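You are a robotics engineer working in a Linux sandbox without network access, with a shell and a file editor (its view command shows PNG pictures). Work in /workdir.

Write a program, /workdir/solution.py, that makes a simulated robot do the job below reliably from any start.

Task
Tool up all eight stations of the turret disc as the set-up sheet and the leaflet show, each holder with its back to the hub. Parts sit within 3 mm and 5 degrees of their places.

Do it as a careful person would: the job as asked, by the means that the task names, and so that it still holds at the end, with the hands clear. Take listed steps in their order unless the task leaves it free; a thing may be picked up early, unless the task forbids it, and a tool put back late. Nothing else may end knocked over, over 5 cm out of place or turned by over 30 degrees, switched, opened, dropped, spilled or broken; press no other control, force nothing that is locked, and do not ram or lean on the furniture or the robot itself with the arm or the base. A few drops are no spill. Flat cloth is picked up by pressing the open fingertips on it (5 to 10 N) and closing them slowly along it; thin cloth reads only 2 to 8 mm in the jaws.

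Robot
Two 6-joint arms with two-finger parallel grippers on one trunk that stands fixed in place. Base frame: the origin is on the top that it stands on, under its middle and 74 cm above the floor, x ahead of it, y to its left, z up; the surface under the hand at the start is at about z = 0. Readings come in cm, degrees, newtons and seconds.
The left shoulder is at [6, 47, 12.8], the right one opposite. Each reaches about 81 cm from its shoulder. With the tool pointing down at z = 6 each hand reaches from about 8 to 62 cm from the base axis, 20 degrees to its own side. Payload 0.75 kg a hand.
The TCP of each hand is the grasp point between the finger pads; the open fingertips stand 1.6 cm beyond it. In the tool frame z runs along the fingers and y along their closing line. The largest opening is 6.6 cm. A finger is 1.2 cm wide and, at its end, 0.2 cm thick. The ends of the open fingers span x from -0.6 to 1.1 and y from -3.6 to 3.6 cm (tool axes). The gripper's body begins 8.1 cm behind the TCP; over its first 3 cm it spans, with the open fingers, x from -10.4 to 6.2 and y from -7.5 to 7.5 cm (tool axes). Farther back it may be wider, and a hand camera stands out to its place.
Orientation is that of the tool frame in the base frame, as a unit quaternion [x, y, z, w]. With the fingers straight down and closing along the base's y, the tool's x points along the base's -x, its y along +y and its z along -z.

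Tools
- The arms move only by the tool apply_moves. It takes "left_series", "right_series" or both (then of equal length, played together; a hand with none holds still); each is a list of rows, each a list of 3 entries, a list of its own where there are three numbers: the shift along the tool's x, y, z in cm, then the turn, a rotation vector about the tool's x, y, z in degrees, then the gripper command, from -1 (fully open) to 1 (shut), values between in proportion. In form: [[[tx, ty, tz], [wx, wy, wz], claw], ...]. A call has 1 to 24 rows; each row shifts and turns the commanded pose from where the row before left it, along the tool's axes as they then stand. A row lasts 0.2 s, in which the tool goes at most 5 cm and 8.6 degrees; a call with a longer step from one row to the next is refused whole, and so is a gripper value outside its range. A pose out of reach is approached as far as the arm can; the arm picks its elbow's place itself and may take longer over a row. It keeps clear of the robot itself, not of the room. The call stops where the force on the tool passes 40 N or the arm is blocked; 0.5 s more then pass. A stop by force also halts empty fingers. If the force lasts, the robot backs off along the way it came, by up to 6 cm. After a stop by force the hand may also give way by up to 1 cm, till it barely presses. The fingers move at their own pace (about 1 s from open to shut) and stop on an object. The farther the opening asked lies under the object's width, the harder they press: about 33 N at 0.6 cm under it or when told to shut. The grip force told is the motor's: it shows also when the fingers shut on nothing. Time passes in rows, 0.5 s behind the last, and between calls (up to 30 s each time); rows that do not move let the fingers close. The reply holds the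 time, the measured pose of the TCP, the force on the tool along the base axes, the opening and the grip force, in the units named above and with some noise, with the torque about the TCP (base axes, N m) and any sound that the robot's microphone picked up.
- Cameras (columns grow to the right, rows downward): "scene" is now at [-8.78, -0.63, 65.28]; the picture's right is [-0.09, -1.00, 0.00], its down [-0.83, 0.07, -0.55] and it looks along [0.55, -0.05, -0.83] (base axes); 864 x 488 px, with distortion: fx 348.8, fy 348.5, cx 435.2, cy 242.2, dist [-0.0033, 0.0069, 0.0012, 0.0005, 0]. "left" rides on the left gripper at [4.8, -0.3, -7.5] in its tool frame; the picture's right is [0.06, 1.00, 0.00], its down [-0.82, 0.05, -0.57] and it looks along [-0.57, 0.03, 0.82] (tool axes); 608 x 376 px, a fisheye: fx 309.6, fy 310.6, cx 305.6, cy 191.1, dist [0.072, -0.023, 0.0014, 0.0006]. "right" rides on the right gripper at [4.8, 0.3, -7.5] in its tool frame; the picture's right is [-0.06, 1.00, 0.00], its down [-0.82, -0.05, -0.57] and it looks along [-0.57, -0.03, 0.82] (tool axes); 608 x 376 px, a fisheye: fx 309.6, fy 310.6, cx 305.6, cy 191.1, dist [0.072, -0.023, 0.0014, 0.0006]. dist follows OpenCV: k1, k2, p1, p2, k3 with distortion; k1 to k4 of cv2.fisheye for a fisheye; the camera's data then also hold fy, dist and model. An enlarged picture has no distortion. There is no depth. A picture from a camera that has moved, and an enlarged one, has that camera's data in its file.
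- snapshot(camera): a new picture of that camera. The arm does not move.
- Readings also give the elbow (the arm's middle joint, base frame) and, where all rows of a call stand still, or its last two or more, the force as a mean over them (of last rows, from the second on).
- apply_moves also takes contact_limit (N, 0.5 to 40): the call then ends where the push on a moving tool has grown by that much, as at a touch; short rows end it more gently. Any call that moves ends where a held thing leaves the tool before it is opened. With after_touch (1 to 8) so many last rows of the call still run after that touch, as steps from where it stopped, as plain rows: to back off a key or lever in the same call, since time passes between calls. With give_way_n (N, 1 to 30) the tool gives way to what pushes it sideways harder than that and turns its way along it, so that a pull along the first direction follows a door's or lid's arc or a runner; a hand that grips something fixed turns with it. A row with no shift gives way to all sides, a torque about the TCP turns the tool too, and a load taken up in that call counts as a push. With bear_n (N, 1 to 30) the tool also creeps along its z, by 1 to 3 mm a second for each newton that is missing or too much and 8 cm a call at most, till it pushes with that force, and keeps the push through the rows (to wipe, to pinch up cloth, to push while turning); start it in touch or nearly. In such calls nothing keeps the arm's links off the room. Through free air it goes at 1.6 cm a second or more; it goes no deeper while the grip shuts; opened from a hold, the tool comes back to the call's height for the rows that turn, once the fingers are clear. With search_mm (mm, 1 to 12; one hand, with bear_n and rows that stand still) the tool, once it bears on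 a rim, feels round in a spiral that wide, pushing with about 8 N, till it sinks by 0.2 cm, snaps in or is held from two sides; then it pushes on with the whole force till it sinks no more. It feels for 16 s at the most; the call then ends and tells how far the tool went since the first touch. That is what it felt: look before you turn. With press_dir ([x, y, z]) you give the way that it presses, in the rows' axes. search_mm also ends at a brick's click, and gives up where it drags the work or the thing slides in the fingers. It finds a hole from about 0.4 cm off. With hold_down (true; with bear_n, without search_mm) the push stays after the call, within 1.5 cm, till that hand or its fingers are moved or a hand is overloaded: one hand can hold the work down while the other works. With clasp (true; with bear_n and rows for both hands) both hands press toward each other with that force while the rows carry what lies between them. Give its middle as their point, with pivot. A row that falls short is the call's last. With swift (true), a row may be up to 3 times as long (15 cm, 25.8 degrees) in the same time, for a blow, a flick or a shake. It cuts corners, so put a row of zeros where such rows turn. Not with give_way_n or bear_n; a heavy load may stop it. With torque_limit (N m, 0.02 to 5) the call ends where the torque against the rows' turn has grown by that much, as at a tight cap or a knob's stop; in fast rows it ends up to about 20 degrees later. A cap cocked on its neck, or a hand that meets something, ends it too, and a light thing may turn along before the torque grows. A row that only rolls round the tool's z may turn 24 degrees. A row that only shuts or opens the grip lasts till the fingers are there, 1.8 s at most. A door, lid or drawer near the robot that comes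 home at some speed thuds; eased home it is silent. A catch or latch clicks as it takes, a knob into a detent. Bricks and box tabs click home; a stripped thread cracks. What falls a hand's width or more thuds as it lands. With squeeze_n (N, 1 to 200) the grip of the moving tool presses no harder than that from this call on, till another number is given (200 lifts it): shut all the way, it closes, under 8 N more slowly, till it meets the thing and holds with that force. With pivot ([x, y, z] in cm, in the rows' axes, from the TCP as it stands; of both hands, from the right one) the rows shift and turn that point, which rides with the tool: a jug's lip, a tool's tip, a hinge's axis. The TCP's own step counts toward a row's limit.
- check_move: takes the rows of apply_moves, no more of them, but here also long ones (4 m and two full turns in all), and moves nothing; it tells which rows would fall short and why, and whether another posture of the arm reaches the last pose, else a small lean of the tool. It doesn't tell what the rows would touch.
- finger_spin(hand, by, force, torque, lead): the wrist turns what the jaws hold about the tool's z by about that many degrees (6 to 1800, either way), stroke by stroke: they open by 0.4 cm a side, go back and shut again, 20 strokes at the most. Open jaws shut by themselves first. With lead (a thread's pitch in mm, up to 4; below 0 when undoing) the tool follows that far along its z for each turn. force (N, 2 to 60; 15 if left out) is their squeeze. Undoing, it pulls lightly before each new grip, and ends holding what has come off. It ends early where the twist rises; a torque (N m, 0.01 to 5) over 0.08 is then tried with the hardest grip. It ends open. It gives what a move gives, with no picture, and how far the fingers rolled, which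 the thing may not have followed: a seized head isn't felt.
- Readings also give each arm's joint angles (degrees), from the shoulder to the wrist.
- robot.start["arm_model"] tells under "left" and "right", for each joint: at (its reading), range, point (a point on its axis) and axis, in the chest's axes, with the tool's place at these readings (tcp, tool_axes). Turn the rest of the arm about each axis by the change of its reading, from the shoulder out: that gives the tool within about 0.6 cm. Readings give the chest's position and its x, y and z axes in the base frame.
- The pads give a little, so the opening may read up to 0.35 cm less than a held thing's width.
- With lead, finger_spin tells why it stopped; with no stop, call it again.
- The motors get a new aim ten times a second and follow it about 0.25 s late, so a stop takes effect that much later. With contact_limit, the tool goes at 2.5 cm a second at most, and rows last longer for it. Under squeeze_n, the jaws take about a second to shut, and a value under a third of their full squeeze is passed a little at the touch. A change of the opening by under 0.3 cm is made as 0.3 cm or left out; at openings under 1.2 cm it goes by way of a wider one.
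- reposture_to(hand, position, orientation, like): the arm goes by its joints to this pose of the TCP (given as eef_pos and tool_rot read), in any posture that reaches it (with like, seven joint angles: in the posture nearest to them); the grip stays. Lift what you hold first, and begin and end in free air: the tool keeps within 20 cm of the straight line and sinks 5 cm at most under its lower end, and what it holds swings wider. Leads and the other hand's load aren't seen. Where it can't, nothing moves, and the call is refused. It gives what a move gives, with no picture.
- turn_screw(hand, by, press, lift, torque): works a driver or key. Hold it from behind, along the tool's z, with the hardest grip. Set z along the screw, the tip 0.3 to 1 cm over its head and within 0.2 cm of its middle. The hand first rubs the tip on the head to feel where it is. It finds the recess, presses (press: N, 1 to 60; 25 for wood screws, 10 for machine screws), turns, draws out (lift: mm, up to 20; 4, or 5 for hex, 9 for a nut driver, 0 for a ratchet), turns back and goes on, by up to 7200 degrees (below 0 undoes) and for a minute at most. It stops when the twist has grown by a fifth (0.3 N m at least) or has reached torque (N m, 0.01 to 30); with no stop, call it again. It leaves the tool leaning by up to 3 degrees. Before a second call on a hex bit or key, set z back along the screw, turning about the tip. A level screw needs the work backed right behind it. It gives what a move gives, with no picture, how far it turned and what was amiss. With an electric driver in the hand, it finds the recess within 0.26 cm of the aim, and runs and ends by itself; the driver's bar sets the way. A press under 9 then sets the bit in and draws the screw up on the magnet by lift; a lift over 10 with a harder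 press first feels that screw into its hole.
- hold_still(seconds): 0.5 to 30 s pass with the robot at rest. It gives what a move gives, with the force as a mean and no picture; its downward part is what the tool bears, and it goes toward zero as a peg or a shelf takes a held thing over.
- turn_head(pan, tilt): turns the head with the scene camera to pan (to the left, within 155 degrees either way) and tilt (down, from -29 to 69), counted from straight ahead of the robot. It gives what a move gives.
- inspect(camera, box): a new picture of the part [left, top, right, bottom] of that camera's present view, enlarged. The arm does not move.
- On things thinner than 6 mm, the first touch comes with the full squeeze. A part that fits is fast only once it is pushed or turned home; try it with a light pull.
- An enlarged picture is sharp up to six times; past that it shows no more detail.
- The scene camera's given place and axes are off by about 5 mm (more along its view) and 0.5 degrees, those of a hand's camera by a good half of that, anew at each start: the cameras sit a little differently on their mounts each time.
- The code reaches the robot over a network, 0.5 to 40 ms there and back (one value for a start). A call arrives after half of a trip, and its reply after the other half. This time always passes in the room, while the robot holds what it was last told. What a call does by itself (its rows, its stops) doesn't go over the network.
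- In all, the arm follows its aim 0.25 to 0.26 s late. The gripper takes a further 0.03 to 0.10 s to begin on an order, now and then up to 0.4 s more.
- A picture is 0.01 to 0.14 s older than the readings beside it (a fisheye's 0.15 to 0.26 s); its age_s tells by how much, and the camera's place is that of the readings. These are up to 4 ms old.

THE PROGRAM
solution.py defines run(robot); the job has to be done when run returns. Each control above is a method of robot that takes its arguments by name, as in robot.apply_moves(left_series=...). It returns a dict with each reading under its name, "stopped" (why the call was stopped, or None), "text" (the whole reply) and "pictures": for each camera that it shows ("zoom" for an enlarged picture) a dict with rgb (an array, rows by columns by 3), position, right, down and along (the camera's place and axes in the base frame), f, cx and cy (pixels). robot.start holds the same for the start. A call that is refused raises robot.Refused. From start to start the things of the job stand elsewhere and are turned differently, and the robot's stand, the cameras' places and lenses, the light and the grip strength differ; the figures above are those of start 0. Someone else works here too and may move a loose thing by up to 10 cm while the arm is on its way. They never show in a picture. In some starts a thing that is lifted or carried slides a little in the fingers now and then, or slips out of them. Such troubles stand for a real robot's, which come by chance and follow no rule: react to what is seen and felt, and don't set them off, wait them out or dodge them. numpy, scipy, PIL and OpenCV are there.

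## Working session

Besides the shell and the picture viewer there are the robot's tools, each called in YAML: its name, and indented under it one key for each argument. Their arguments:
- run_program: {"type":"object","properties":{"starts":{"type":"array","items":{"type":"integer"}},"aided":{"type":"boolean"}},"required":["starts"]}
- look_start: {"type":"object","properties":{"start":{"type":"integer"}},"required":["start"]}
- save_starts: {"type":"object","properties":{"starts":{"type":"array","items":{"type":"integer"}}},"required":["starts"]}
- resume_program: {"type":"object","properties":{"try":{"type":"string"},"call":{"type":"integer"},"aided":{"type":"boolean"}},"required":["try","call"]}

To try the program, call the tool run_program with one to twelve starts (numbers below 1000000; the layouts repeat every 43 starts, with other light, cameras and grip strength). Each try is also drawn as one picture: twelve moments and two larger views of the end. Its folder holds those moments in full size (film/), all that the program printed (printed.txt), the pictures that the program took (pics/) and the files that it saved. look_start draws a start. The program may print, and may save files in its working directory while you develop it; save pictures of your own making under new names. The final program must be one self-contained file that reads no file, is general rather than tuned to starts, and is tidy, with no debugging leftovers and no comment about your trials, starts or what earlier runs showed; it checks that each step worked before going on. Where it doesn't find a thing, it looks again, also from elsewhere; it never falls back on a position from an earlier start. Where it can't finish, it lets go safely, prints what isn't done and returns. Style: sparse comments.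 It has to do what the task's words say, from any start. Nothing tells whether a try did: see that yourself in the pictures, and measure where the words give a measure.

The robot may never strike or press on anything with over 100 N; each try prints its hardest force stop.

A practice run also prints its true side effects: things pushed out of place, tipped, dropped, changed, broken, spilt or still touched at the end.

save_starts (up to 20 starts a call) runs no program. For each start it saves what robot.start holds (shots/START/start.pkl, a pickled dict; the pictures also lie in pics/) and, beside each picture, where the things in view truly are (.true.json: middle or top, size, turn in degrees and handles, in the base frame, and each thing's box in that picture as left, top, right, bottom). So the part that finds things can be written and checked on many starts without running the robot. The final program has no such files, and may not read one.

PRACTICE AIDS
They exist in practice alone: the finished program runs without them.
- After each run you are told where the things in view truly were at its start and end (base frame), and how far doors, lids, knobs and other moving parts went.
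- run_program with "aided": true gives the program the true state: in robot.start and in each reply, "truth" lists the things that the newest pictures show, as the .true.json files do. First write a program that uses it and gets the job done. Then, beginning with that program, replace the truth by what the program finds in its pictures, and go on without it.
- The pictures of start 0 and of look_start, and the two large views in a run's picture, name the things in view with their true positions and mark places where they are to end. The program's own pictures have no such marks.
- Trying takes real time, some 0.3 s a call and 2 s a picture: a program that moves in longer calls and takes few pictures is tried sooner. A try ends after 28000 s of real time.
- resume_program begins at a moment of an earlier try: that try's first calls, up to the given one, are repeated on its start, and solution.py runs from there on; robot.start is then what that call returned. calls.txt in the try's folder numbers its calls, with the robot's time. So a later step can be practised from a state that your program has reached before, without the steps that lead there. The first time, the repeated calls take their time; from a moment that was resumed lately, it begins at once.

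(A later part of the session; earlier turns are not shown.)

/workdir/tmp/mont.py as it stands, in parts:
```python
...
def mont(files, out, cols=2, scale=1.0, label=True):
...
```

View /workdir/tmp/a.png

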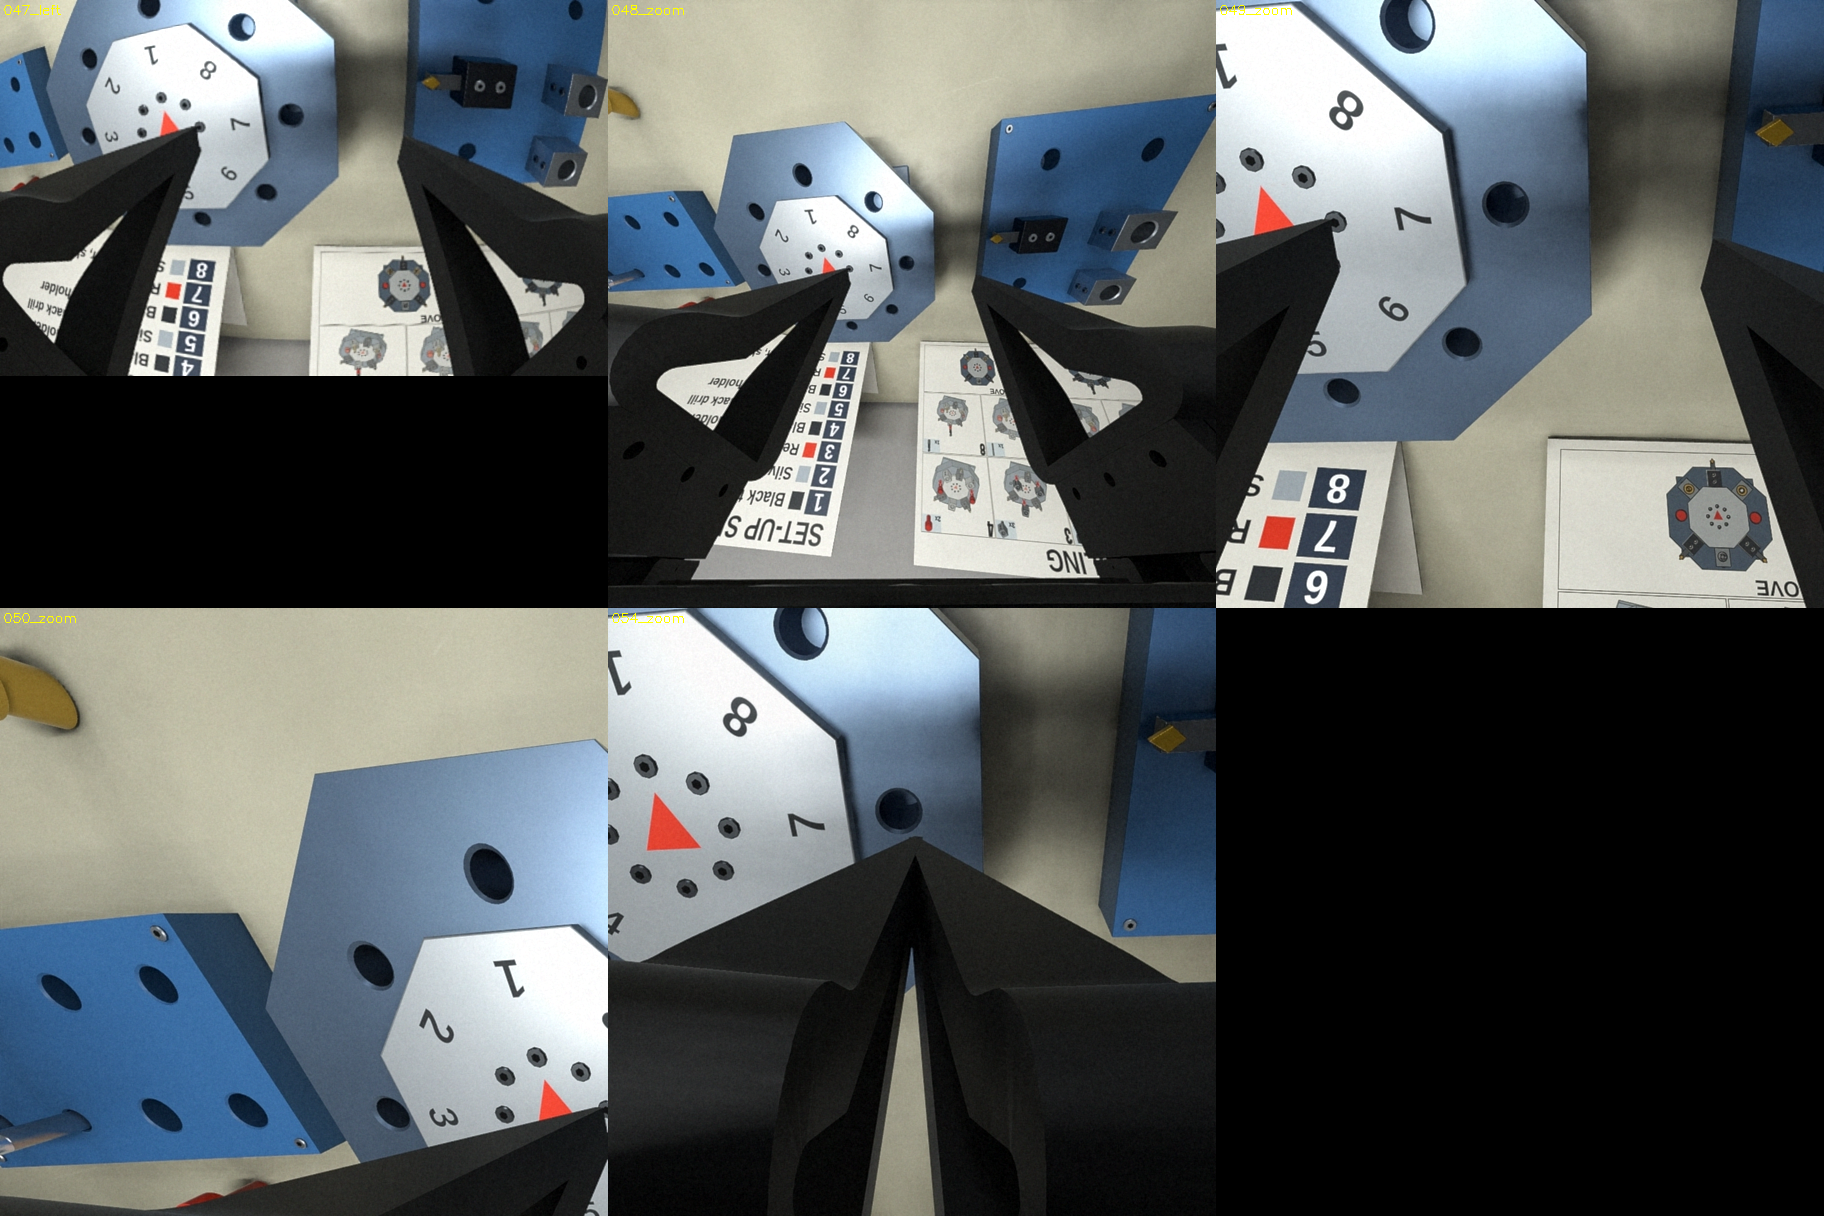

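```bash
mkdir -p /workdir/dev; cd /workdir/dev; cat > kin.py <<'E'
import numpy as np
from scipy.spatial.transform import Rotation as Rot
rad=np.radians; deg=np.degrees
def pose(R=None,p=None):
    T=np.eye(4)
    if R is not None: T[:3,:3]=R
    if p is not None: T[:3,3]=p
    return T
def inv(T):
    return pose(T[:3,:3].T,-T[:3,:3].T@T[:3,3])
def rx(a): c,s=np.cos(a),np.sin(a); return np.array([[1,0,0],[0,c,-s],[0,s,c]])
def ry(a): c,s=np.cos(a),np.sin(a); return np.array([[c,0,s],[0,1,0],[-s,0,c]])
def rz(a): c,s=np.cos(a),np.sin(a); return np.array([[c,-s,0],[s,c,0],[0,0,1]])
def rvec(R): return Rot.from_matrix(R).as_rotvec()
def rmat(v): return Rot.from_rotvec(v).as_matrix()
SH={'left':np.array([5.99,47.02,12.82]),'right':np.array([5.99,-46.98,12.82])}
SIGN={'left':np.array([-1,1,1,-1,1,-1]),'right':np.ones(6)}
UP=np.array([5.955,0,30.0]); FORE=30.0; HAND=19.97
FL=ry(np.pi/2)@np.eye(3)   # tool axes in the wrist frame: z along x
def fk(h,q):
    R1=rz(q[0])@ry(q[1]); e=SH[h]+R1@UP
    R2=R1@ry(q[2]-np.pi/2); w=e+R2[:,0]*FORE
    R=R2@rx(q[3])@ry(q[4])@rx(q[5])@FL
    return pose(R,w+R[:,2]*HAND)
def ik(h,T,like=None):
    w=T[:3,3]-T[:3,2]*HAND-SH[h]
    a=np.arctan2(w[1],w[0]); r=np.hypot(w[0],w[1]); L=np.linalg.norm(UP); d=np.hypot(r,w[2])
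    if d>L+FORE or d<5: return []
    el=np.arctan2(w[2],r)+np.arccos((L*L+d*d-FORE**2)/(2*L*d))
    q1=np.arctan2(UP[2],UP[0])-el
    fo=np.arctan2(w[2]-L*np.sin(el),r-L*np.cos(el))
    q2=-fo-q1+np.pi/2
    M=(rz(a)@ry(-fo)).T@T[:3,:3]@FL.T
    b=np.arccos(np.clip(M[0,0],-1,1))
    out=[]
    for s in (1,-1):
        out.append(np.array([a,q1,q2,np.arctan2(s*M[1,0],-s*M[2,0]),s*b,np.arctan2(s*M[0,1],s*M[0,2])]))
    if like is not None: out.sort(key=lambda q:np.abs(q-like).sum())
    return out
def read_q(r,h):
    return rad(np.delete(r[h+'_joint angles'],2))*SIGN[h]
def read_T(r,h):
    return pose(Rot.from_quat(r[h+'_tool_rot']).as_matrix(),r[h+'_eef_pos'])
def cam_T(p):
    R=np.column_stack([p['right'],p['down'],p['along']]); u,_,v=np.linalg.svd(R)
    return pose(u@v,p['position'])
if __name__=='__main__':
    import pickle
    np.set_printoptions(precision=3,suppress=True,linewidth=160)
    for i in range(0,43,4):
        d=pickle.load(open(f'/workdir/shots/{i}/start.pkl','rb'))
        for h in SH:
            q=read_q(d,h); T=read_T(d,h); E=inv(T)@fk(h,q); C=inv(T)@cam_T(d['pictures'][h])
            print(i,h,d['chest position'],E[:3,3],deg(rvec(E[:3,:3])),deg(ik(h,T,q)[0]-q),C[:3,3],deg(rvec(C[:3,:3])))
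E
python3 kin.py
```

```text
0 left [-0.01, 0.02, 12.82] [ 0.034  0.053 -0.082] [-0.015  0.012  0.034] [-0.082  0.024  0.132 -0.016 -0.169 -0.119] [ 4.711 -0.146 -7.504] [-28.112 -26.335  83.597]
0 right [-0.01, 0.02, 12.82] [ 0.044  0.05  -0.058] [-0.072  0.076 -0.215] [-0.078 -0.018  0.128 -0.102 -0.146  0.112] [ 4.741  0.335 -7.504] [-26.88  -28.386  90.072]
4 left [-0.01, 0.0, 12.8] [-0.028  0.033 -0.012] [-0.034  0.08  -0.058] [-0.07  -0.057  0.116  0.044 -0.134 -0.001] [ 4.837 -0.388 -7.507] [-28.102 -26.38   83.635]
4 right [-0.01, 0.0, 12.8] [ 0.006 -0.004 -0.026] [ 0.     0.122 -0.072] [ 0.044 -0.046  0.109 -0.092 -0.142  0.108] [ 4.799  0.239 -7.515] [-26.891 -28.522  90.273]
8 left [-0.0, -0.0, 12.8] [ 0.024  0.037 -0.017] [ 0.024 -0.008  0.056] [ 0.004  0.292 -0.509  0.004  0.241 -0.051] [ 4.709 -0.178 -7.466] [-28.065 -26.519  83.624]
8 right [-0.0, -0.0, 12.8] [ 0.019 -0.003 -0.037] [ 0.095  0.013 -0.072] [-0.064 -0.032  0.106  0.07  -0.141  0.028] [ 4.705  0.32  -7.516] [-26.822 -28.57   90.114]
12 left [-0.0, 0.02, 12.79] [ 0.005  0.043 -0.07 ] [ 0.045  0.064 -0.028] [-0.066  0.054  0.058  0.078 -0.117 -0.026] [ 4.814 -0.198 -7.495] [-28.067 -26.378  83.613]
12 right [-0.0, 0.02, 12.79] [ 0.007  0.    -0.029] [0.009 0.071 0.007] [ 0.018 -0.043  0.11  -0.049 -0.121 -0.   ] [ 4.759  0.328 -7.535] [-26.9   -28.472  90.241]
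16 left [-0.0, 0.0, 12.81] [ 0.021 -0.02  -0.016] [0.059 0.036 0.057] [ 0.009  0.007  0.021  0.066 -0.005 -0.037] [ 4.636 -0.429 -7.369] [-27.947 -26.432  83.613]
16 right [-0.0, 0.0, 12.81] [ 0.011  0.01  -0.022] [-0.031  0.064 -0.086] [ 0.012 -0.019  0.068 -0.069 -0.066  0.091] [ 4.735  0.214 -7.507] [-26.793 -28.494  90.191]
20 left [-0.0, 0.01, 12.8] [ 0.042  0.003 -0.004] [0.006 0.126 0.071] [-0.008  0.002  0.006  0.084 -0.102 -0.073] [ 4.653 -0.404 -7.458] [-28.209 -26.537  83.6  ]
20 right [-0.0, 0.01, 12.8] [ 0.07   0.048 -0.079] [-0.162  0.041 -0.103] [-0.052  0.025  0.116 -0.119 -0.016  0.013] [ 4.729  0.198 -7.526] [-27.056 -28.54   90.223]
24 left [-0.01, 0.0, 12.79] [ 0.032  0.005 -0.041] [0.05  0.092 0.   ] [-0.016  0.017  0.053  0.108 -0.084  0.016] [ 4.663 -0.374 -7.48 ] [-28.067 -26.459  83.549]
24 right [-0.01, 0.0, 12.79] [0.016 0.028 0.031] [-0.026  0.097 -0.096] [-0.031 -0.032 -0.023 -0.027 -0.042  0.064] [ 4.705  0.23  -7.476] [-26.886 -28.548  90.153]
28 left [-0.02, -0.01, 12.79] [ 0.001  0.068 -0.065] [-0.042  0.085  0.09 ] [-0.057  0.04   0.063  0.058 -0.18  -0.127] [ 4.867 -0.364 -7.457] [-28.074 -26.323  83.67 ]
28 right [-0.02, -0.01, 12.79] [-0.021  0.007 -0.033] [0.081 0.113 0.023] [ 0.017 -0.137  0.227 -0.008 -0.228 -0.007] [ 4.825  0.244 -7.534] [-26.803 -28.484  90.267]
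32 left [0.01, 0.01, 12.8] [ 0.016  0.026 -0.033] [-0.087  0.135 -0.036] [-0.032 -0.051  0.128  0.046 -0.231  0.008] [ 4.858 -0.379 -7.485] [-28.208 -26.328  83.558]
32 right [0.01, 0.01, 12.8] [-0.007  0.022 -0.019] [-0.059  0.102  0.004] [ 0.04  -0.09   0.182 -0.12  -0.107  0.006] [ 4.834  0.294 -7.517] [-26.992 -28.475  90.178]
36 left [0.0, 0.02, 12.8] [0.046 0.014 0.004] [-0.016  0.13  -0.012] [-0.004  0.062 -0.122  0.121 -0.015  0.064] [ 4.798 -0.159 -7.455] [-28.063 -26.403  83.484]
36 right [0.0, 0.02, 12.8] [-0.007  0.049  0.002] [-0.035  0.043 -0.086] [-0.041 -0.065  0.077 -0.049 -0.041  0.041] [ 4.735  0.354 -7.517] [-26.929 -28.511  90.142]
40 left [0.0, 0.0, 12.79] [ 0.054 -0.001 -0.045] [0.044 0.085 0.089] [ 0.013  0.037  0.027  0.101 -0.078 -0.043] [ 4.823 -0.174 -7.435] [-28.072 -26.401  83.706]
40 right [0.0, 0.0, 12.79] [ 0.022  0.031 -0.009] [0.114 0.122 0.029] [-0.065 -0.12   0.165  0.01  -0.211 -0.093] [ 4.764  0.369 -7.526] [-26.777 -28.562  90.302]
```

```bash
cd /workdir/dev; cat > basic.py <<'E'
from kin import *
import pickle, time
LIM=rad([[-170,170],[-100,68],[4,175],[-170,170],[-100,122],[-170,170]])
def ok(q): return np.all(q>LIM[:,0]) and np.all(q<LIM[:,1])
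def down(yaw,lean=0):
    return rz(rad(yaw))@np.diag([-1.,1,-1])@ry(rad(lean))
class Bot:
    def __init__(s,robot):
        s.r=robot; s.last=robot.start; s.cmd={h:read_T(s.last,h) for h in SH}; s.grip={h:-1 for h in SH}
        s.cam={h:inv(read_T(s.last,h))@cam_T(s.last['pictures'][h]) for h in SH}
        s.log=[]
    def rows(s,h,Ts):
        out=[];P=s.cmd[h]
        for T in Ts:
            D=inv(P)@T; out.append([D[:3,3].tolist(),deg(rvec(D[:3,:3])).tolist(),s.grip[h]]); P=T
        return out
    def play(s,h,Ts,**kw):
        for i in range(0,len(Ts),24):
            s.last=s.r.apply_moves(**{h+'_series':s.rows(h,Ts[i:i+24])},**kw); s.cmd[h]=Ts[i:i+24][-1]
            if s.last['stopped']: print('STOP',s.last['stopped']); break
        return s.last
    def q(s,h): return ik(h,s.cmd[h],read_q(s.last,h))[0]
    def goto(s,h,T,**kw):
        q0=s.q(h); c=[q for q in ik(h,T,q0) if ok(q)]
        if not c: print('no ik',T[:3,3]); return None
        q1=c[0]; n=1
        while True:
            Ts=[fk(h,q0+(q1-q0)*k/n) for k in range(n+1)]
            if all(np.linalg.norm((inv(a)@b)[:3,3])<3.5 and np.linalg.norm(rvec((inv(a)@b)[:3,:3]))<rad(8) for a,b in zip(Ts,Ts[1:])): break
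            n+=1
        return s.play(h,Ts[1:]+Ts[-1:],**kw)
    def line(s,h,T,step=1.5,**kw):
        A=s.cmd[h]; w=rvec(A[:3,:3].T@T[:3,:3]); d=T[:3,3]-A[:3,3]
        n=int(max(np.linalg.norm(d)/step,deg(np.linalg.norm(w))/6))+1
        return s.play(h,[pose(A[:3,:3]@rmat(w*k/n),A[:3,3]+d*k/n) for k in range(1,n+1)],**kw)
    def setgrip(s,h,g,**kw):
        s.grip[h]=g; return s.play(h,[s.cmd[h]],**kw)
    def project(s,cam,P):
        p=s.r.start['pictures'][cam]
        C=cam_T(p) if cam=='scene' else read_T(s.last,cam)@s.cam[cam]
        X=(np.atleast_2d(P)-C[:3,3])@C[:3,:3]
        if p['model']=='fisheye':
            r=np.hypot(X[:,0],X[:,1])+1e-9; t=np.arctan2(r,X[:,2]); k=p['dist']
            d=t*(1+k[0]*t**2+k[1]*t**4+k[2]*t**6+k[3]*t**8)/r
        else: d=1/X[:,2]
        return np.c_[X[:,0]*d*p['f']+p['cx'],X[:,1]*d*p['fy']+p['cy']]
    def zoom(s,cam,c,r,tag=''):
        P=np.array(c)+r*np.vstack([np.eye(3),-np.eye(3)]); u=s.project(cam,P)
        H,W=s.r.start['pictures'][cam]['rgb'].shape[:2]
        box=[max(0,u[:,0].min()),max(0,u[:,1].min()),min(W,u[:,0].max()),min(H,u[:,1].max())]
        return s.box(cam,box,tag)
    def box(s,cam,box,tag=''):
        try: z=s.r.inspect(camera=cam,box=[int(b) for b in box])
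        except s.r.Refused as e: print('refused',box,e); return
        p=dict(z['pictures']['zoom']); p.update(tag=tag,cam=cam,read={k:v for k,v in s.last.items() if k not in('pictures','text','arm_model')},cmd=dict(s.cmd),truth=z.get('truth'),box=box)
        s.log.append(p); return p
    def save(s): pickle.dump(s.log,open('log.pkl','wb'))
    def view(s,h,c,yaw,lean,dist,off=12):
        R=down(yaw,lean); a=rad(35-off); d=R@np.array([-np.sin(a),0,np.cos(a)])
        return pose(R,np.array(c)-d*dist-R@s.cam[h][:3,3])
E
cd ..; cat > solution.py <<'E'
import sys; sys.path.insert(0,'/workdir/dev')
from basic import *
def run(robot):
    b=Bot(robot); T=robot.start['truth']
    D=np.array([30,-5,6])
    for t in T[:13]: b.zoom('scene',t['centre'],6,t['name'])
    b.zoom('scene',D,15,'disc'); b.zoom('scene',[30,24,3],14,'rackL'); b.zoom('scene',[29,-33,3],14,'rackR')
    for h,sg in (('left',1),('right',-1)):
        for yaw,lean,dist in [(0,0,36),(-30,0,30),(-60,0,30),(-60,-20,30),(-90,0,30),(-120,0,28),(-60,20,34),(-45,-35,30),(-20,15,32),(-60,0,40),(-75,-10,24),(20,0,30)]:
            V=b.view(h,D,yaw*sg,lean,dist,15)
            if b.goto(h,V) is not None: b.zoom(h,D,14,'disc')
        R=np.array([30,24,3]) if sg>0 else np.array([29,-33,3])
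        for yaw,lean,dist in [(0,0,36),(-40,0,32),(-90,0,32),(-60,20,32),(50,10,34)]:
            V=b.view(h,R,yaw*sg,lean,dist,15)
            if b.goto(h,V) is not None: b.zoom(h,R,14,'rack')
        b.goto(h,pose(down(0),[30,40*sg,30]))
        b.setgrip(h,-1); b.box(h,[150,50,450,300],'fingers')
        b.setgrip(h,0); b.box(h,[150,50,450,300],'fingers')
        b.setgrip(h,1); b.box(h,[150,50,450,300],'fingers')
        b.setgrip(h,-1)
    b.save()
E
python3 - <<'E'
import sys; sys.path.insert(0,'/workdir/dev')
from basic import *
print(down(0,20))
class R: pass
r=R(); r.start=pickle.load(open('/workdir/shots/0/start.pkl','rb')); b=Bot(r)
D=np.array([30,-5,6])
for h,sg in (('left',1),('right',-1)):
  for yaw,lean,dist in [(0,0,36),(-30,0,30),(-60,0,30),(-60,-20,30),(-90,0,30),(-120,0,28),(-60,20,34),(-45,-35,30),(-20,15,32),(-60,0,40),(-75,-10,24),(20,0,30)]:
    V=b.view(h,D,yaw*sg,lean,dist,15); print(h,V[:3,3].round(1),[deg(q).round() for q in ik(h,V) if ok(q)][:1])
E
```

```text
[[-0.93969262  0.         -0.34202014]
 [ 0.          1.          0.        ]
 [ 0.34202014  0.         -0.93969262]]
left [22.4 -4.9 32.3] []
left [25.3 -2.1 26.7] []
left [27.4 -0.1 26.7] []
left [24.   5.7 23.5] [array([-68.,   4.,  85.,   3.,  70.,  -8.])]
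left [30.1  0.5 26.7] []
left [32.6 -0.9 24.8] []
left [31.1 -6.5 31.3] []
left [18.5  6.7 19.8] [array([-82.,  -5., 109.,  27.,  50., -50.])]
left [29.9 -4.8 29.4] []
left [25.6  2.8 36.1] []
left [28.6  0.9 20.2] [array([-63.,  25.,  61.,  -2.,  85.,  12.])]
left [24.7 -6.8 26.7] []
right [22.4 -5.3 32.3] [array([ 68.,  28.,  31.,   0., 121.,  68.])]
right [25.4 -8.1 26.7] [array([ 64.,  17.,  60.,   0., 103.,  34.])]
right [27.5 -9.9 26.7] [array([ 60.,  15.,  63.,  -0., 102.,  -0.])]
right [ 24.2 -15.8  23.6] [array([ 60., -13., 105.,   0.,  68.,  -0.])]
right [ 30.3 -10.5  26.7] [array([ 56.,  17.,  59.,  -0., 103., -34.])]
right [32.7 -9.  24.8] [array([ 55.,  23.,  54.,  -0., 103., -65.])]
right [31.2 -3.5 31.3] []
right [ 18.7 -16.8  19.8] [array([ 78., -24., 127., -24.,  50.,  45.])]
right [30.  -5.4 29.4] []
right [ 25.8 -12.9  36.1] []
right [ 28.8 -10.9  20.2] [array([ 56.,   7.,  87.,   3.,  77., -19.])]
right [24.7 -3.4 26.7] [array([ 67.,  27.,  43.,   0., 109.,  87.])]
```

```bash
cd /workdir; cat > solution.py <<'E'
import sys; sys.path.insert(0,'/workdir/dev')
from basic import *
def views(b,h,c,n,seed):
    rng=np.random.default_rng(seed); out=[]
    az=deg(np.arctan2(*(c-SH[h])[1::-1]))
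    while len(out)<n:
        flip=len(out)>=n//2
        V=b.view(h,c,az+rng.uniform(-70,70)+180*flip,rng.uniform(-10,60) if flip else rng.uniform(-30,20),rng.uniform(22,38),15)
        qs=[q for q in ik(h,V) if ok(q) and q[4]>0.4 and abs(q[5])<2.8]
        if qs and V[2,3]>18 and 15<V[0,3]<38 and (V[:3,3]-V[:3,2]*15)[0]<38 and (V[:3,3]-V[:3,2]*15)[0]>13: out.append((qs[0][5],V))
    out.sort(key=lambda x:x[0])
    return [v for _,v in out]
def run(robot):
    b=Bot(robot); T=robot.start['truth']
    D=np.array([30,-5,6])
    for t in T[:13]: b.zoom('scene',t['centre'],6,t['name'])
    b.zoom('scene',D,15,'disc'); b.zoom('scene',[30,24,3],14,'rackL'); b.zoom('scene',[29,-33,3],14,'rackR')
    for h,sg in (('left',1),('right',-1)):
        for V in views(b,h,D,20,1):
            if b.goto(h,V) is not None: b.zoom(h,D,14,'disc')
        R=np.array([30,24,3]) if sg>0 else np.array([29,-33,3])
        for V in views(b,h,R,6,2)[::-1]:
            if b.goto(h,V) is not None: b.zoom(h,R,14,'rack')
        b.goto(h,pose(down(0),[30,45*sg,30]))
        b.setgrip(h,-1); b.box(h,[150,50,450,300],'fingers')
        b.setgrip(h,0); b.box(h,[150,50,450,300],'fingers')
        b.setgrip(h,1); b.box(h,[150,50,450,300],'fingers')
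        b.setgrip(h,-1)
    b.save()
E
```

```text
(no output)
```

run_program:
  starts: [0]
  aided: true

```text
start 0: the program ran to its end; ended at 127 s after 138 calls; force stops 0; side effects: none; picture: runs/007_start0/film.png
truly, at the start (base frame, cm): black turning holder middle [7.6, 22.1, 1.8], turned -159.0 degrees; black turning holder middle [30.0, 18.0, 3.6], turned -90.0 degrees; black turning holder middle [45.4, 26.8, 1.3], turned -84.0 degrees; silver boring holder middle [8.1, 33.1, 3.3], turned -87.0 degrees; silver boring holder middle [30.0, 29.1, 3.9], turned -90.0 degrees; silver boring holder middle [37.0, 29.1, 3.9], turned -90.0 degrees; red station stopper middle [28.9, -56.4, 2.4], turned 138.0 degrees; red station stopper middle [39.8, -35.0, 2.4], turned 64.0 degrees; brass sleeve middle [4.5, -19.8, 1.9], turned -5.0 degrees; brass sleeve middle [14.0, -26.9, 1.9], turned 56.0 degrees; gold spot drill middle [25.5, -39.0, 4.3], turned -90.0 degrees; long reamer middle [32.5, -39.0, 6.2], turned -90.0 degrees; thick black drill middle [32.5, -45.0, 5.7], turned -90.0 degrees; leaflet middle [61.4, 25.2, 13.3], turned -93.0 degrees; set-up sheet middle [57.6, -27.5, 13.3], turned -96.0 degrees
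truly, at the end (base frame, cm): black turning holder middle [7.6, 22.1, 1.8], turned -159.0 degrees; black turning holder middle [30.0, 18.0, 3.6], turned -90.0 degrees; black turning holder middle [45.4, 26.8, 1.3], turned -84.0 degrees; silver boring holder middle [8.1, 33.1, 3.3], turned -87.0 degrees; silver boring holder middle [30.0, 29.1, 3.9], turned -90.0 degrees; silver boring holder middle [37.0, 29.1, 3.9], turned -90.0 degrees; red station stopper middle [28.9, -56.4, 2.4], turned 138.0 degrees; red station stopper middle [39.8, -35.0, 2.4], turned 64.0 degrees; brass sleeve middle [4.5, -19.8, 1.9], turned -5.0 degrees; brass sleeve middle [14.0, -26.9, 1.9], turned 56.0 degrees; gold spot drill middle [25.5, -39.0, 4.3], turned -90.0 degrees; long reamer middle [32.5, -39.0, 6.2], turned -90.0 degrees; thick black drill middle [32.5, -45.0, 5.7], turned -90.0 degrees; set-up sheet middle [57.6, -27.5, 13.3], turned -96.0 degrees; masking tape middle [63.0, -61.0, 1.3], turned -90.0 degrees; leaflet middle [61.4, 25.2, 13.3], turned -93.0 degrees
```

```bash
cd /workdir; cat runs/007_start0/printed.txt | head; python3 - <<'E'
import pickle,sys,cv2
sys.path.insert(0,'tmp'); from mont import mont
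L=pickle.load(open('runs/007_start0/log.pkl','rb'))
print([(i,p['cam'],p['tag'][:4],round(p['f'])) for i,p in enumerate(L)])
ims=[L[i]['rgb'][:,:,::-1].copy() for i in list(range(16,42,2))+[42,43,44]]
mont(ims,'tmp/a.png',4,0.7)
E
```

```text
[(0, 'scene', 'blac', 2358), (1, 'scene', 'blac', 3387), (2, 'scene', 'blac', 4227), (3, 'scene', 'silv', 2291), (4, 'scene', 'silv', 3322), (5, 'scene', 'silv', 3757), (6, 'scene', 'red ', 3764), (7, 'scene', 'red ', 4227), (8, 'scene', 'bras', 2390), (9, 'scene', 'bras', 2829), (10, 'scene', 'gold', 3387), (11, 'scene', 'long', 3764), (12, 'scene', 'thic', 3757), (13, 'scene', 'disc', 1367), (14, 'scene', 'rack', 1435), (15, 'scene', 'rack', 1526), (16, 'left', 'disc', 579), (17, 'left', 'disc', 520), (18, 'left', 'disc', 442), (19, 'left', 'disc', 642), (20, 'left', 'disc', 593), (21, 'left', 'disc', 456), (22, 'left', 'disc', 518), (23, 'left', 'disc', 547), (24, 'left', 'disc', 763), (25, 'left', 'disc', 668), (26, 'left', 'disc', 738), (27, 'left', 'disc', 530), (28, 'left', 'disc', 700), (29, 'left', 'disc', 631), (30, 'left', 'disc', 602), (31, 'left', 'disc', 685), (32, 'left', 'disc', 599), (33, 'left', 'disc', 508), (34, 'left', 'disc', 672), (35, 'left', 'disc', 750), (36, 'left', 'rack', 520), (37, 'left', 'rack', 724), (38, 'left', 'rack', 392), (39, 'left', 'rack', 554), (40, 'left', 'rack', 587), (41, 'left', 'rack', 574), (42, 'left', 'fing', 551), (43, 'left', 'fing', 551), (44, 'left', 'fing', 551), (45, 'right', 'disc', 512), (46, 'right', 'disc', 620), (47, 'right', 'disc', 510), (48, 'right', 'disc', 487), (49, 'right', 'disc', 462), (50, 'right', 'disc', 555), (51, 'right', 'disc', 601), (52, 'right', 'disc', 545), (53, 'right', 'disc', 660), (54, 'right', 'disc', 684), (55, 'right', 'disc', 569), (56, 'right',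 'disc', 528), (57, 'right', 'disc', 708), (58, 'right', 'disc', 607), (59, 'right', 'disc', 535), (60, 'right', 'disc', 570), (61, 'right', 'disc', 450), (62, 'right', 'disc', 574), (63, 'right', 'disc', 488), (64, 'right', 'disc', 500), (65, 'right', 'rack', 565), (66, 'right', 'rack', 473), (67, 'right', 'rack', 645), (68, 'right', 'rack', 487), (69, 'right', 'rack', 459), (70, 'right', 'rack', 391), (71, 'right', 'fing', 551), (72, 'right', 'fing', 551), (73, 'right', 'fing', 551)]
```

View /workdir/tmp/a.png

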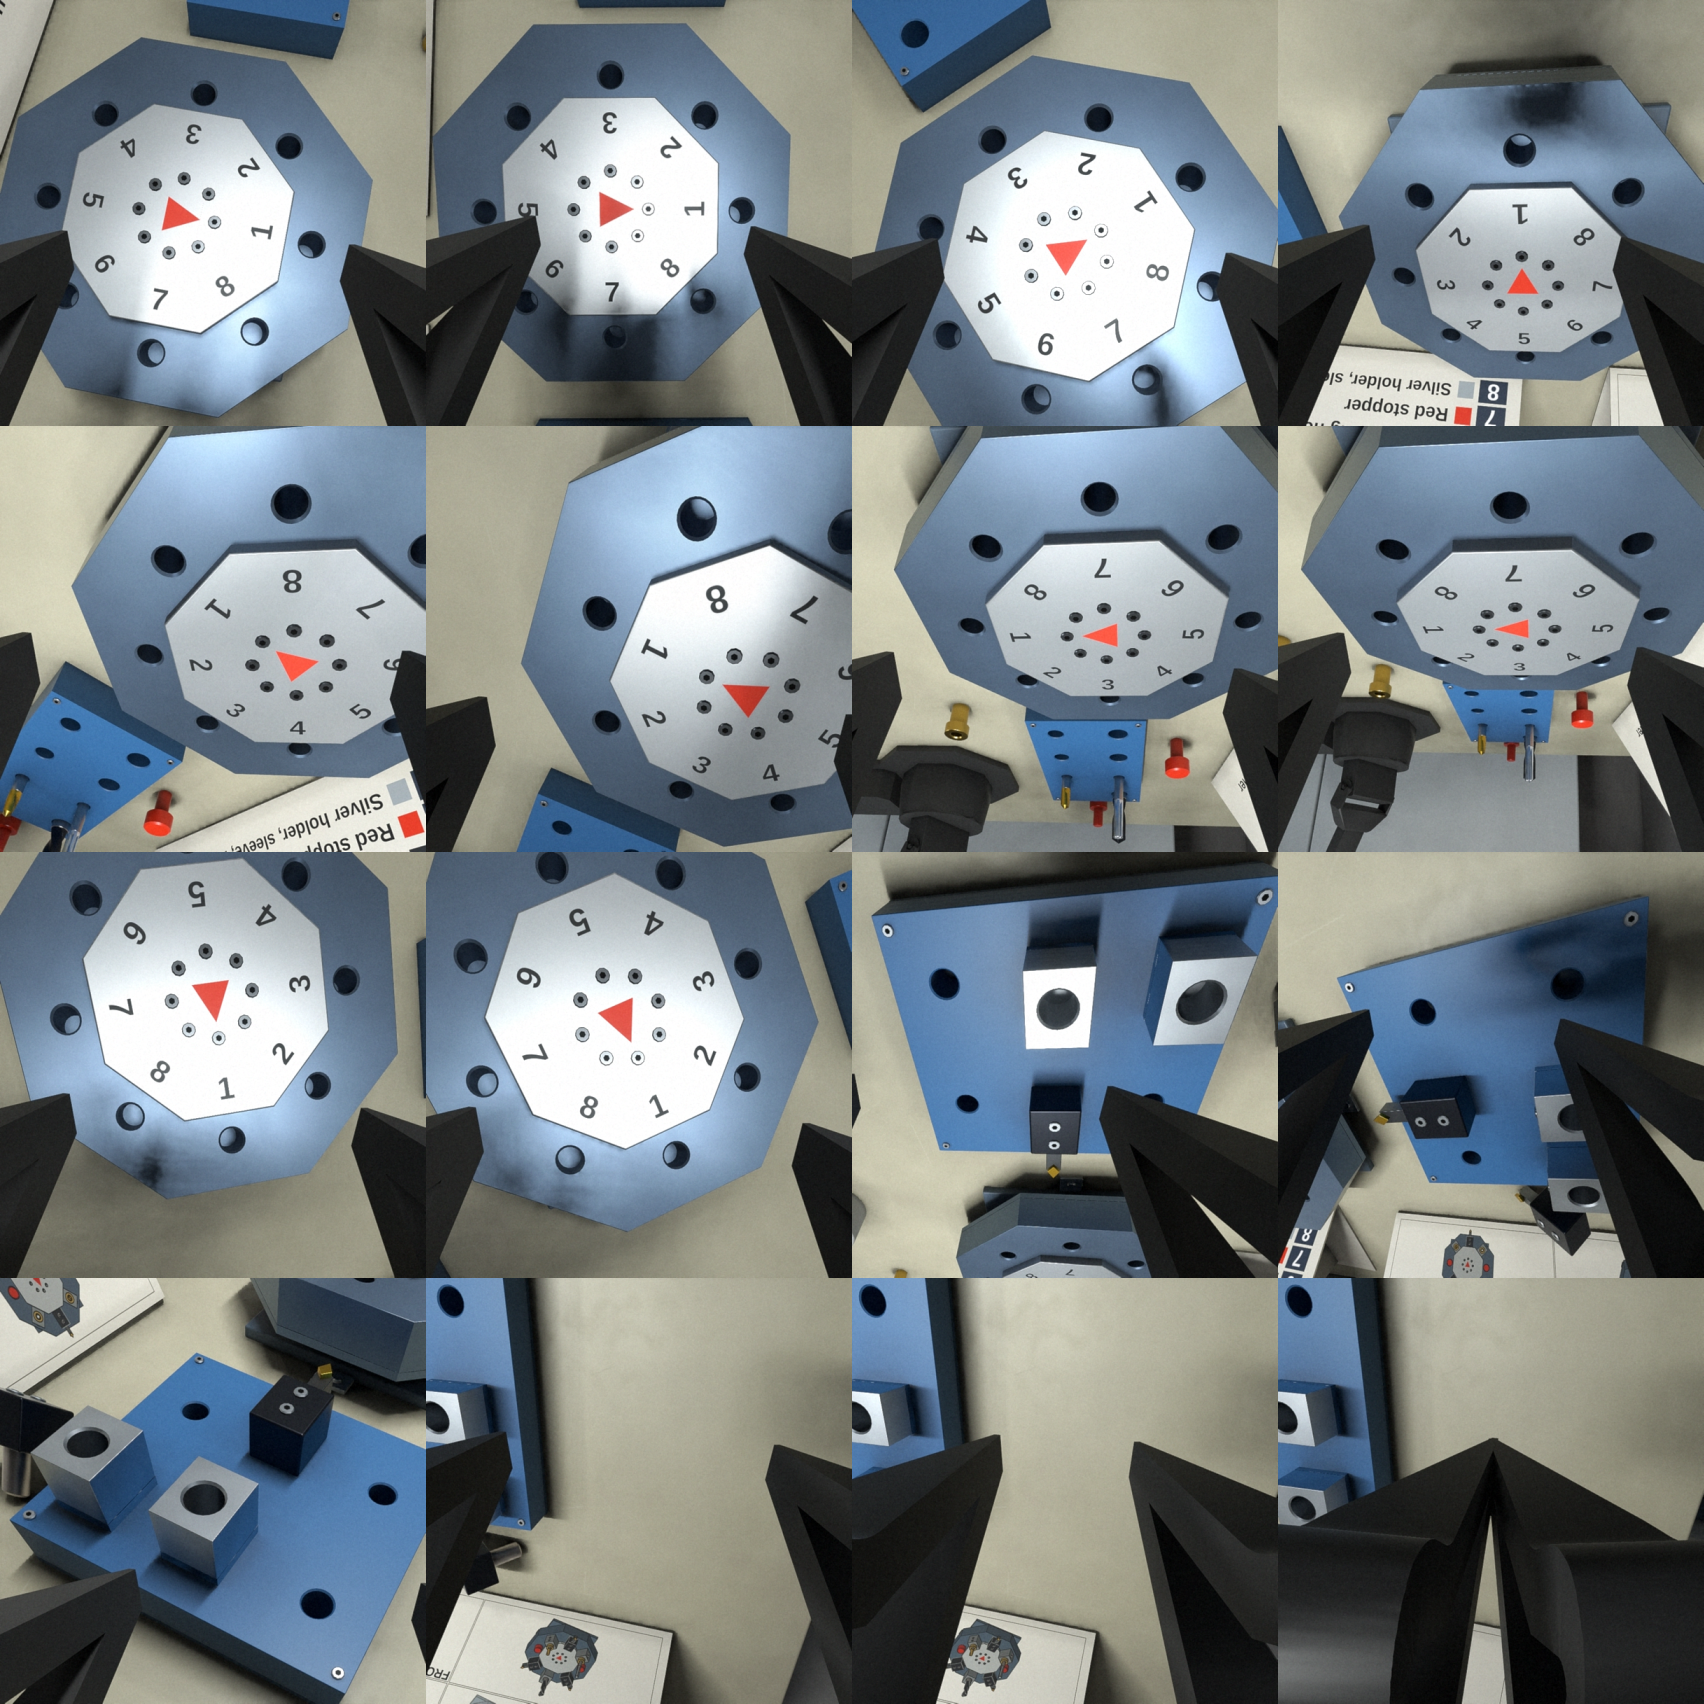

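```bash
cd /workdir; python3 - <<'E'
import pickle,sys,cv2,numpy as np
sys.path.insert(0,'tmp'); from mont import mont
L=pickle.load(open('runs/007_start0/log.pkl','rb'))
ims=[L[i]['rgb'][:,:,::-1].copy() for i in [13,14,15]]
def grid(im):
    for x in range(0,im.shape[1],50):
        cv2.line(im,(x,0),(x,6),(0,0,255)); cv2.putText(im,str(x),(x,16),0,0.35,(0,0,255))
    for y in range(0,im.shape[0],50):
        cv2.line(im,(0,y),(6,y),(0,0,255)); cv2.putText(im,str(y),(8,y+4),0,0.35,(0,0,255))
    return im
mont([grid(i) for i in ims]+[L[40]['rgb'][:,:,::-1].copy()],'tmp/a.png',2,1)
E
```

```text
(no output)
```

View /workdir/tmp/a.png

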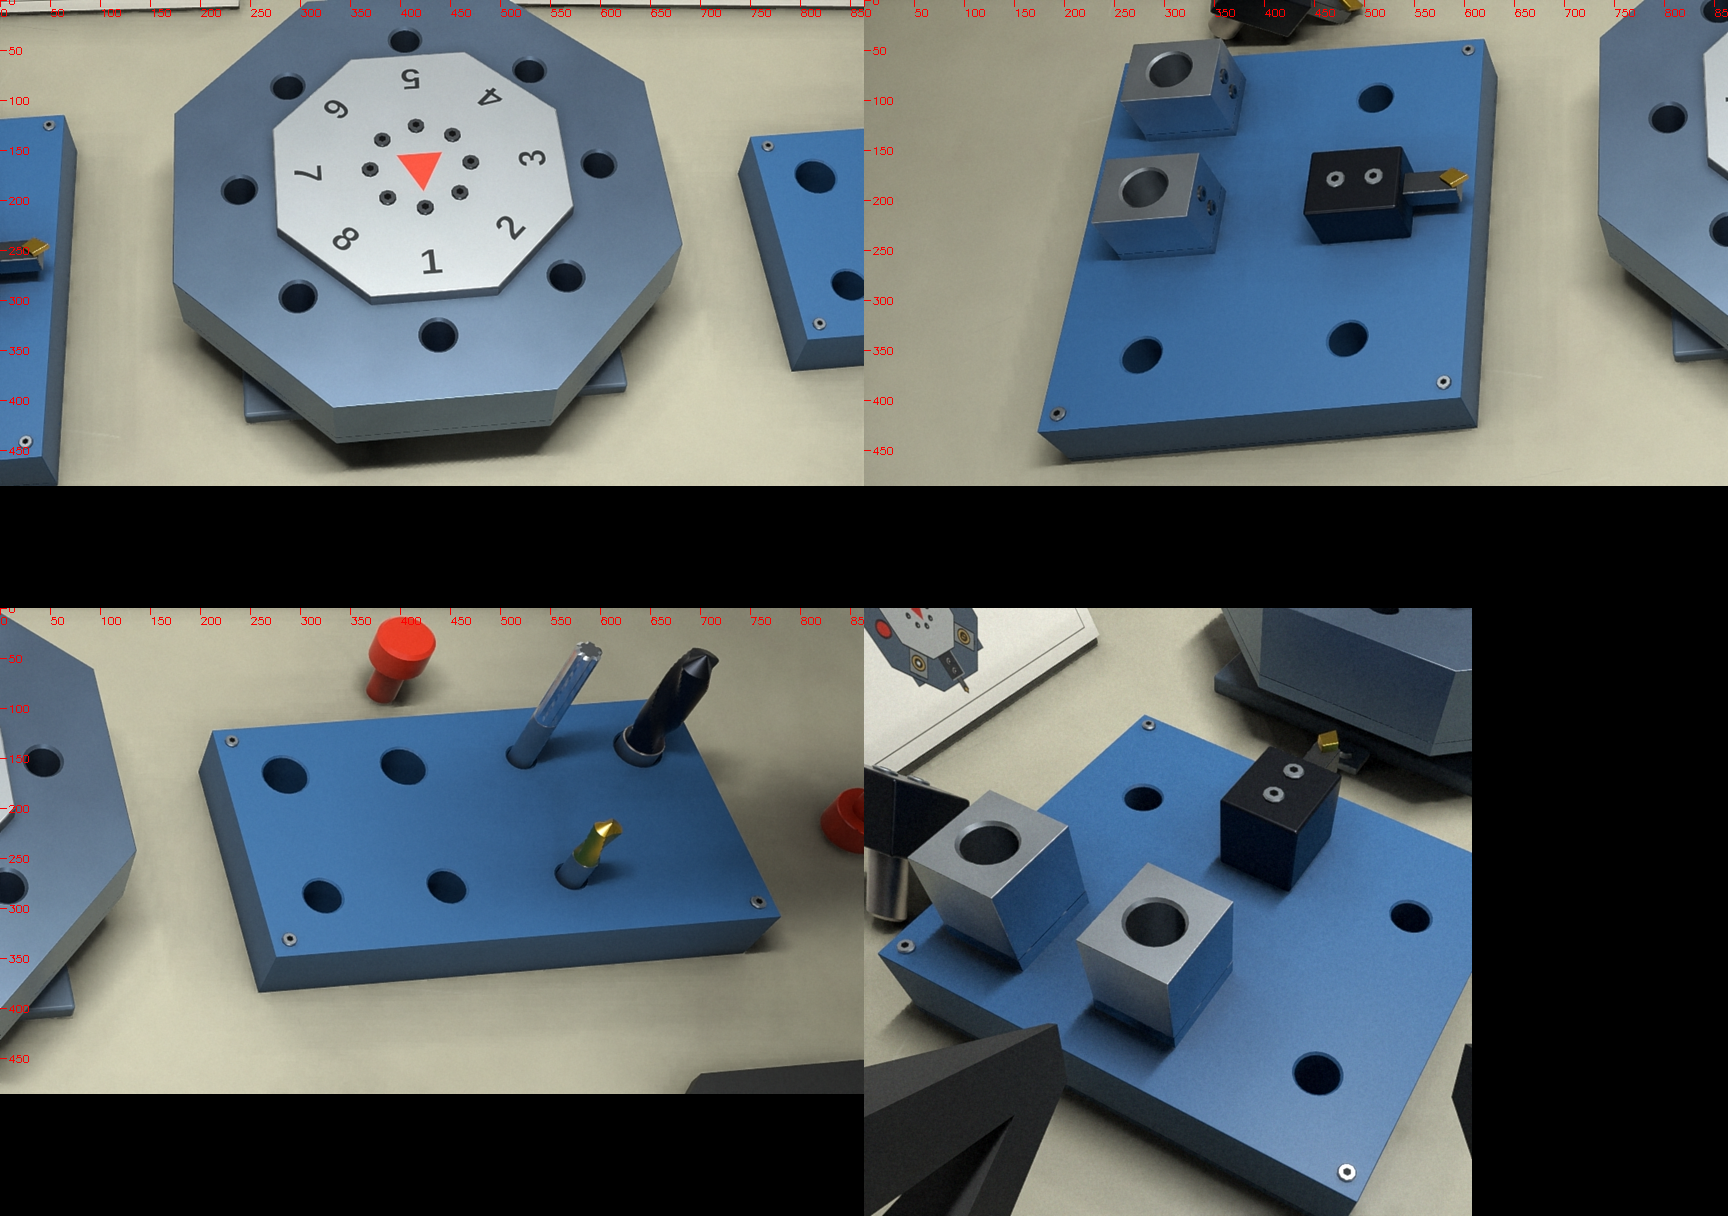

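```bash
cd /workdir; python3 - <<'E'
import pickle,sys,cv2,numpy as np
sys.path.insert(0,'dev'); from kin import *
np.set_printoptions(precision=2,suppress=True)
L=pickle.load(open('runs/007_start0/log.pkl','rb'))
def bp(i,u,v,z):
    p=L[i]; C=cam_T(p); d=C[:3,:3]@[(u-p['cx'])/p['f'],(v-p['cy'])/p['f'],1]
    return C[:3,3]+d*(z-C[2,3])/d[2]
print('rackL bottom',[bp(14,*u,0) for u in [(203,461),(613,428),(634,78)]])
for z in (3.2,3.4,3.6):
  print('rackL top',[bp(14,*u,z) for u in [(174,432),(597,398),(620,39),(261,64)]])
print('holes',[bp(14,*u,3.4) for u in [(278,356),(484,339),(512,99)]],'screws',[bp(14,*u,3.4) for u in [(194,413),(580,382),(604,49)]])
print('silver top',[bp(14,*u,7.2) for u in [(228,222),(323,216),(335,153),(244,159),(281,187)]])
print('black top',[bp(14,*u,6.6) for u in [(440,213),(534,208),(538,147),(447,153),(471,178),(510,176)]])
print('rackR bottom',[bp(15,*u,0) for u in [(259,384),(748,345),(199,164)]])
for z in (3.2,3.4,3.6):
  print('rackR top',[bp(15,*u,z) for u in [(275,348),(780,308),(213,123)]])
print('holes',[bp(15,*u,3.4) for u in [(285,167),(403,158),(523,148),(638,141),(322,288),(447,279),(572,267)]],'screws',[bp(15,*u,3.4) for u in [(232,133),(290,331),(758,294)]])
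for z in (6,7,8,9):
  print('disc',z,[bp(13,*u,z) for u in [(334,407),(558,389),(682,244),(644,82),(175,114),(173,283)]],[bp(13,*u,z) for u in [(438,335),(598,165),(405,41),(239,191)]])
print('disc low',[bp(13,*u,4) for u in [(336,443),(551,426)]])
print('hub',[bp(13,*u,8.6) for u in [(371,297),(498,287),(573,207),(555,109),(465,53),(351,60),(273,129),(277,229),(423,191),(397,155),(442,152),(425,207),(416,126),(370,169),(471,162)]])
print('plate',[bp(13,*u,1.2) for u in [(245,414),(626,383)]],[bp(13,*u,0) for u in [(247,423),(625,392)]])
E
```

```text
rackL bottom [array([19.38, 34.58,  0.  ]), array([19.35, 15.26,  0.  ]), array([40.26, 15.28,  0.  ])]
rackL top [array([19.54, 34.47,  3.2 ]), array([19.52, 15.3 ,  3.2 ]), array([40.57, 15.39,  3.2 ]), array([40.56, 34.54,  3.2 ])]
rackL top [array([19.45, 34.36,  3.4 ]), array([19.43, 15.25,  3.4 ]), array([40.41, 15.34,  3.4 ]), array([40.4 , 34.42,  3.4 ])]
rackL top [array([19.36, 34.25,  3.6 ]), array([19.34, 15.2 ,  3.6 ]), array([40.25, 15.29,  3.6 ]), array([40.24, 34.31,  3.6 ])]
holes [array([22.89, 30.34,  3.4 ]), array([22.93, 20.78,  3.4 ]), array([36.89, 20.8 ,  3.4 ])] screws [array([20.31, 33.65,  3.4 ]), array([20.31, 16.09,  3.4 ]), array([39.8 , 16.16,  3.4 ])]
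silver top [array([28.13, 32.04,  7.2 ]), array([28.07, 27.67,  7.2 ]), array([31.61, 27.68,  7.2 ]), array([31.64, 31.99,  7.2 ]), array([29.87, 29.92,  7.2 ])]
black top [array([28.13, 22.45,  6.6 ]), array([28.02, 18.03,  6.6 ]), array([31.51, 18.14,  6.6 ]), array([31.55, 22.54,  6.6 ]), array([29.99, 21.21,  6.6 ]), array([29.94, 19.35,  6.6 ])]
rackR bottom [array([ 22.44, -23.3 ,   0.  ]), array([ 22.43, -47.38,   0.  ]), array([ 35.3 , -23.22,   0.  ])]
rackR top [array([ 22.66, -23.36,   3.2 ]), array([ 22.66, -47.39,   3.2 ]), array([ 35.58, -23.37,   3.2 ])]
rackR top [array([ 22.56, -23.29,   3.4 ]), array([ 22.56, -47.24,   3.4 ]), array([ 35.44, -23.3 ,   3.4 ])]
rackR top [array([ 22.45, -23.22,   3.6 ]), array([ 22.46, -47.09,   3.6 ]), array([ 35.29, -23.22,   3.6 ])]
holes [array([ 32.46, -26.25,   3.4 ]), array([ 32.48, -32.22,   3.4 ]), array([ 32.55, -38.37,   3.4 ]), array([ 32.47, -44.25,   3.4 ]), array([ 25.49, -26.26,   3.4 ]), array([ 25.46, -32.27,   3.4 ]), array([ 25.58, -38.37,   3.4 ])] screws [array([ 34.74, -24.11,   3.4 ]), array([ 23.37, -24.19,   3.4 ]), array([ 23.38, -46.53,   3.4 ])]
disc 6 [array([19.61,  0.93,  6.  ]), array([19.61, -9.82,  6.  ]), array([ 27.19, -17.33,   6.  ]), array([ 37.85, -17.28,   6.  ]), array([37.89,  8.64,  6.  ]), array([27.15,  8.63,  6.  ])] [array([23.03, -4.37,  6.  ]), array([ 32.48, -13.83,   6.  ]), array([41.99, -4.31,  6.  ]), array([32.48,  5.23,  6.  ])]
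disc 7 [array([19.13,  0.9 ,  7.  ]), array([19.13, -9.66,  7.  ]), array([ 26.58, -17.04,   7.  ]), array([ 37.07, -17.  ,   7.  ]), array([37.11,  8.48,  7.  ]), array([26.54,  8.47,  7.  ])] [array([22.49, -4.31,  7.  ]), array([ 31.78, -13.61,   7.  ]), array([41.13, -4.24,  7.  ]), array([31.78,  5.13,  7.  ])]
disc 8 [array([18.65,  0.87,  8.  ]), array([18.65, -9.51,  8.  ]), array([ 25.97, -16.76,   8.  ]), array([ 36.28, -16.72,   8.  ]), array([36.32,  8.32,  8.  ]), array([25.93,  8.31,  8.  ])] [array([21.96, -4.24,  8.  ]), array([ 31.09, -13.39,   8.  ]), array([40.27, -4.18,  8.  ]), array([31.08,  5.04,  8.  ])]
disc 9 [array([18.17,  0.85,  9.  ]), array([18.17, -9.35,  9.  ]), array([ 25.37, -16.48,   9.  ]), array([ 35.49, -16.44,   9.  ]), array([35.53,  8.17,  9.  ]), array([25.33,  8.16,  9.  ])] [array([21.42, -4.18,  9.  ]), array([ 30.39, -13.16,   9.  ]), array([39.42, -4.12,  9.  ]), array([30.39,  4.94,  9.  ])]
disc low [array([18.65,  0.98,  4.  ]), array([18.62, -9.5 ,  4.  ])]
hub [array([23.96, -1.21,  8.6 ]), array([23.98, -7.32,  8.6 ]), array([ 28.24, -11.6 ,   8.6 ]), array([ 34.43, -11.59,   8.6 ]), array([38.63, -7.3 ,  8.6 ]), array([38.68, -1.15,  8.6 ]), array([34.42,  3.16,  8.6 ]), array([28.22,  3.14,  8.6 ]), array([29.86, -4.24,  8.6 ]), array([32.19, -3.11,  8.6 ]), array([32.18, -5.42,  8.6 ]), array([28.88, -4.25,  8.6 ]), array([33.96, -4.24,  8.6 ]), array([31.44, -1.67,  8.6 ]), array([31.42, -6.83,  8.6 ])]
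plate [array([21.91,  5.61,  1.2 ]), array([ 21.94, -14.13,   1.2 ])] [array([21.97,  5.64,  0.  ]), array([ 22.  , -14.24,   0.  ])]
```

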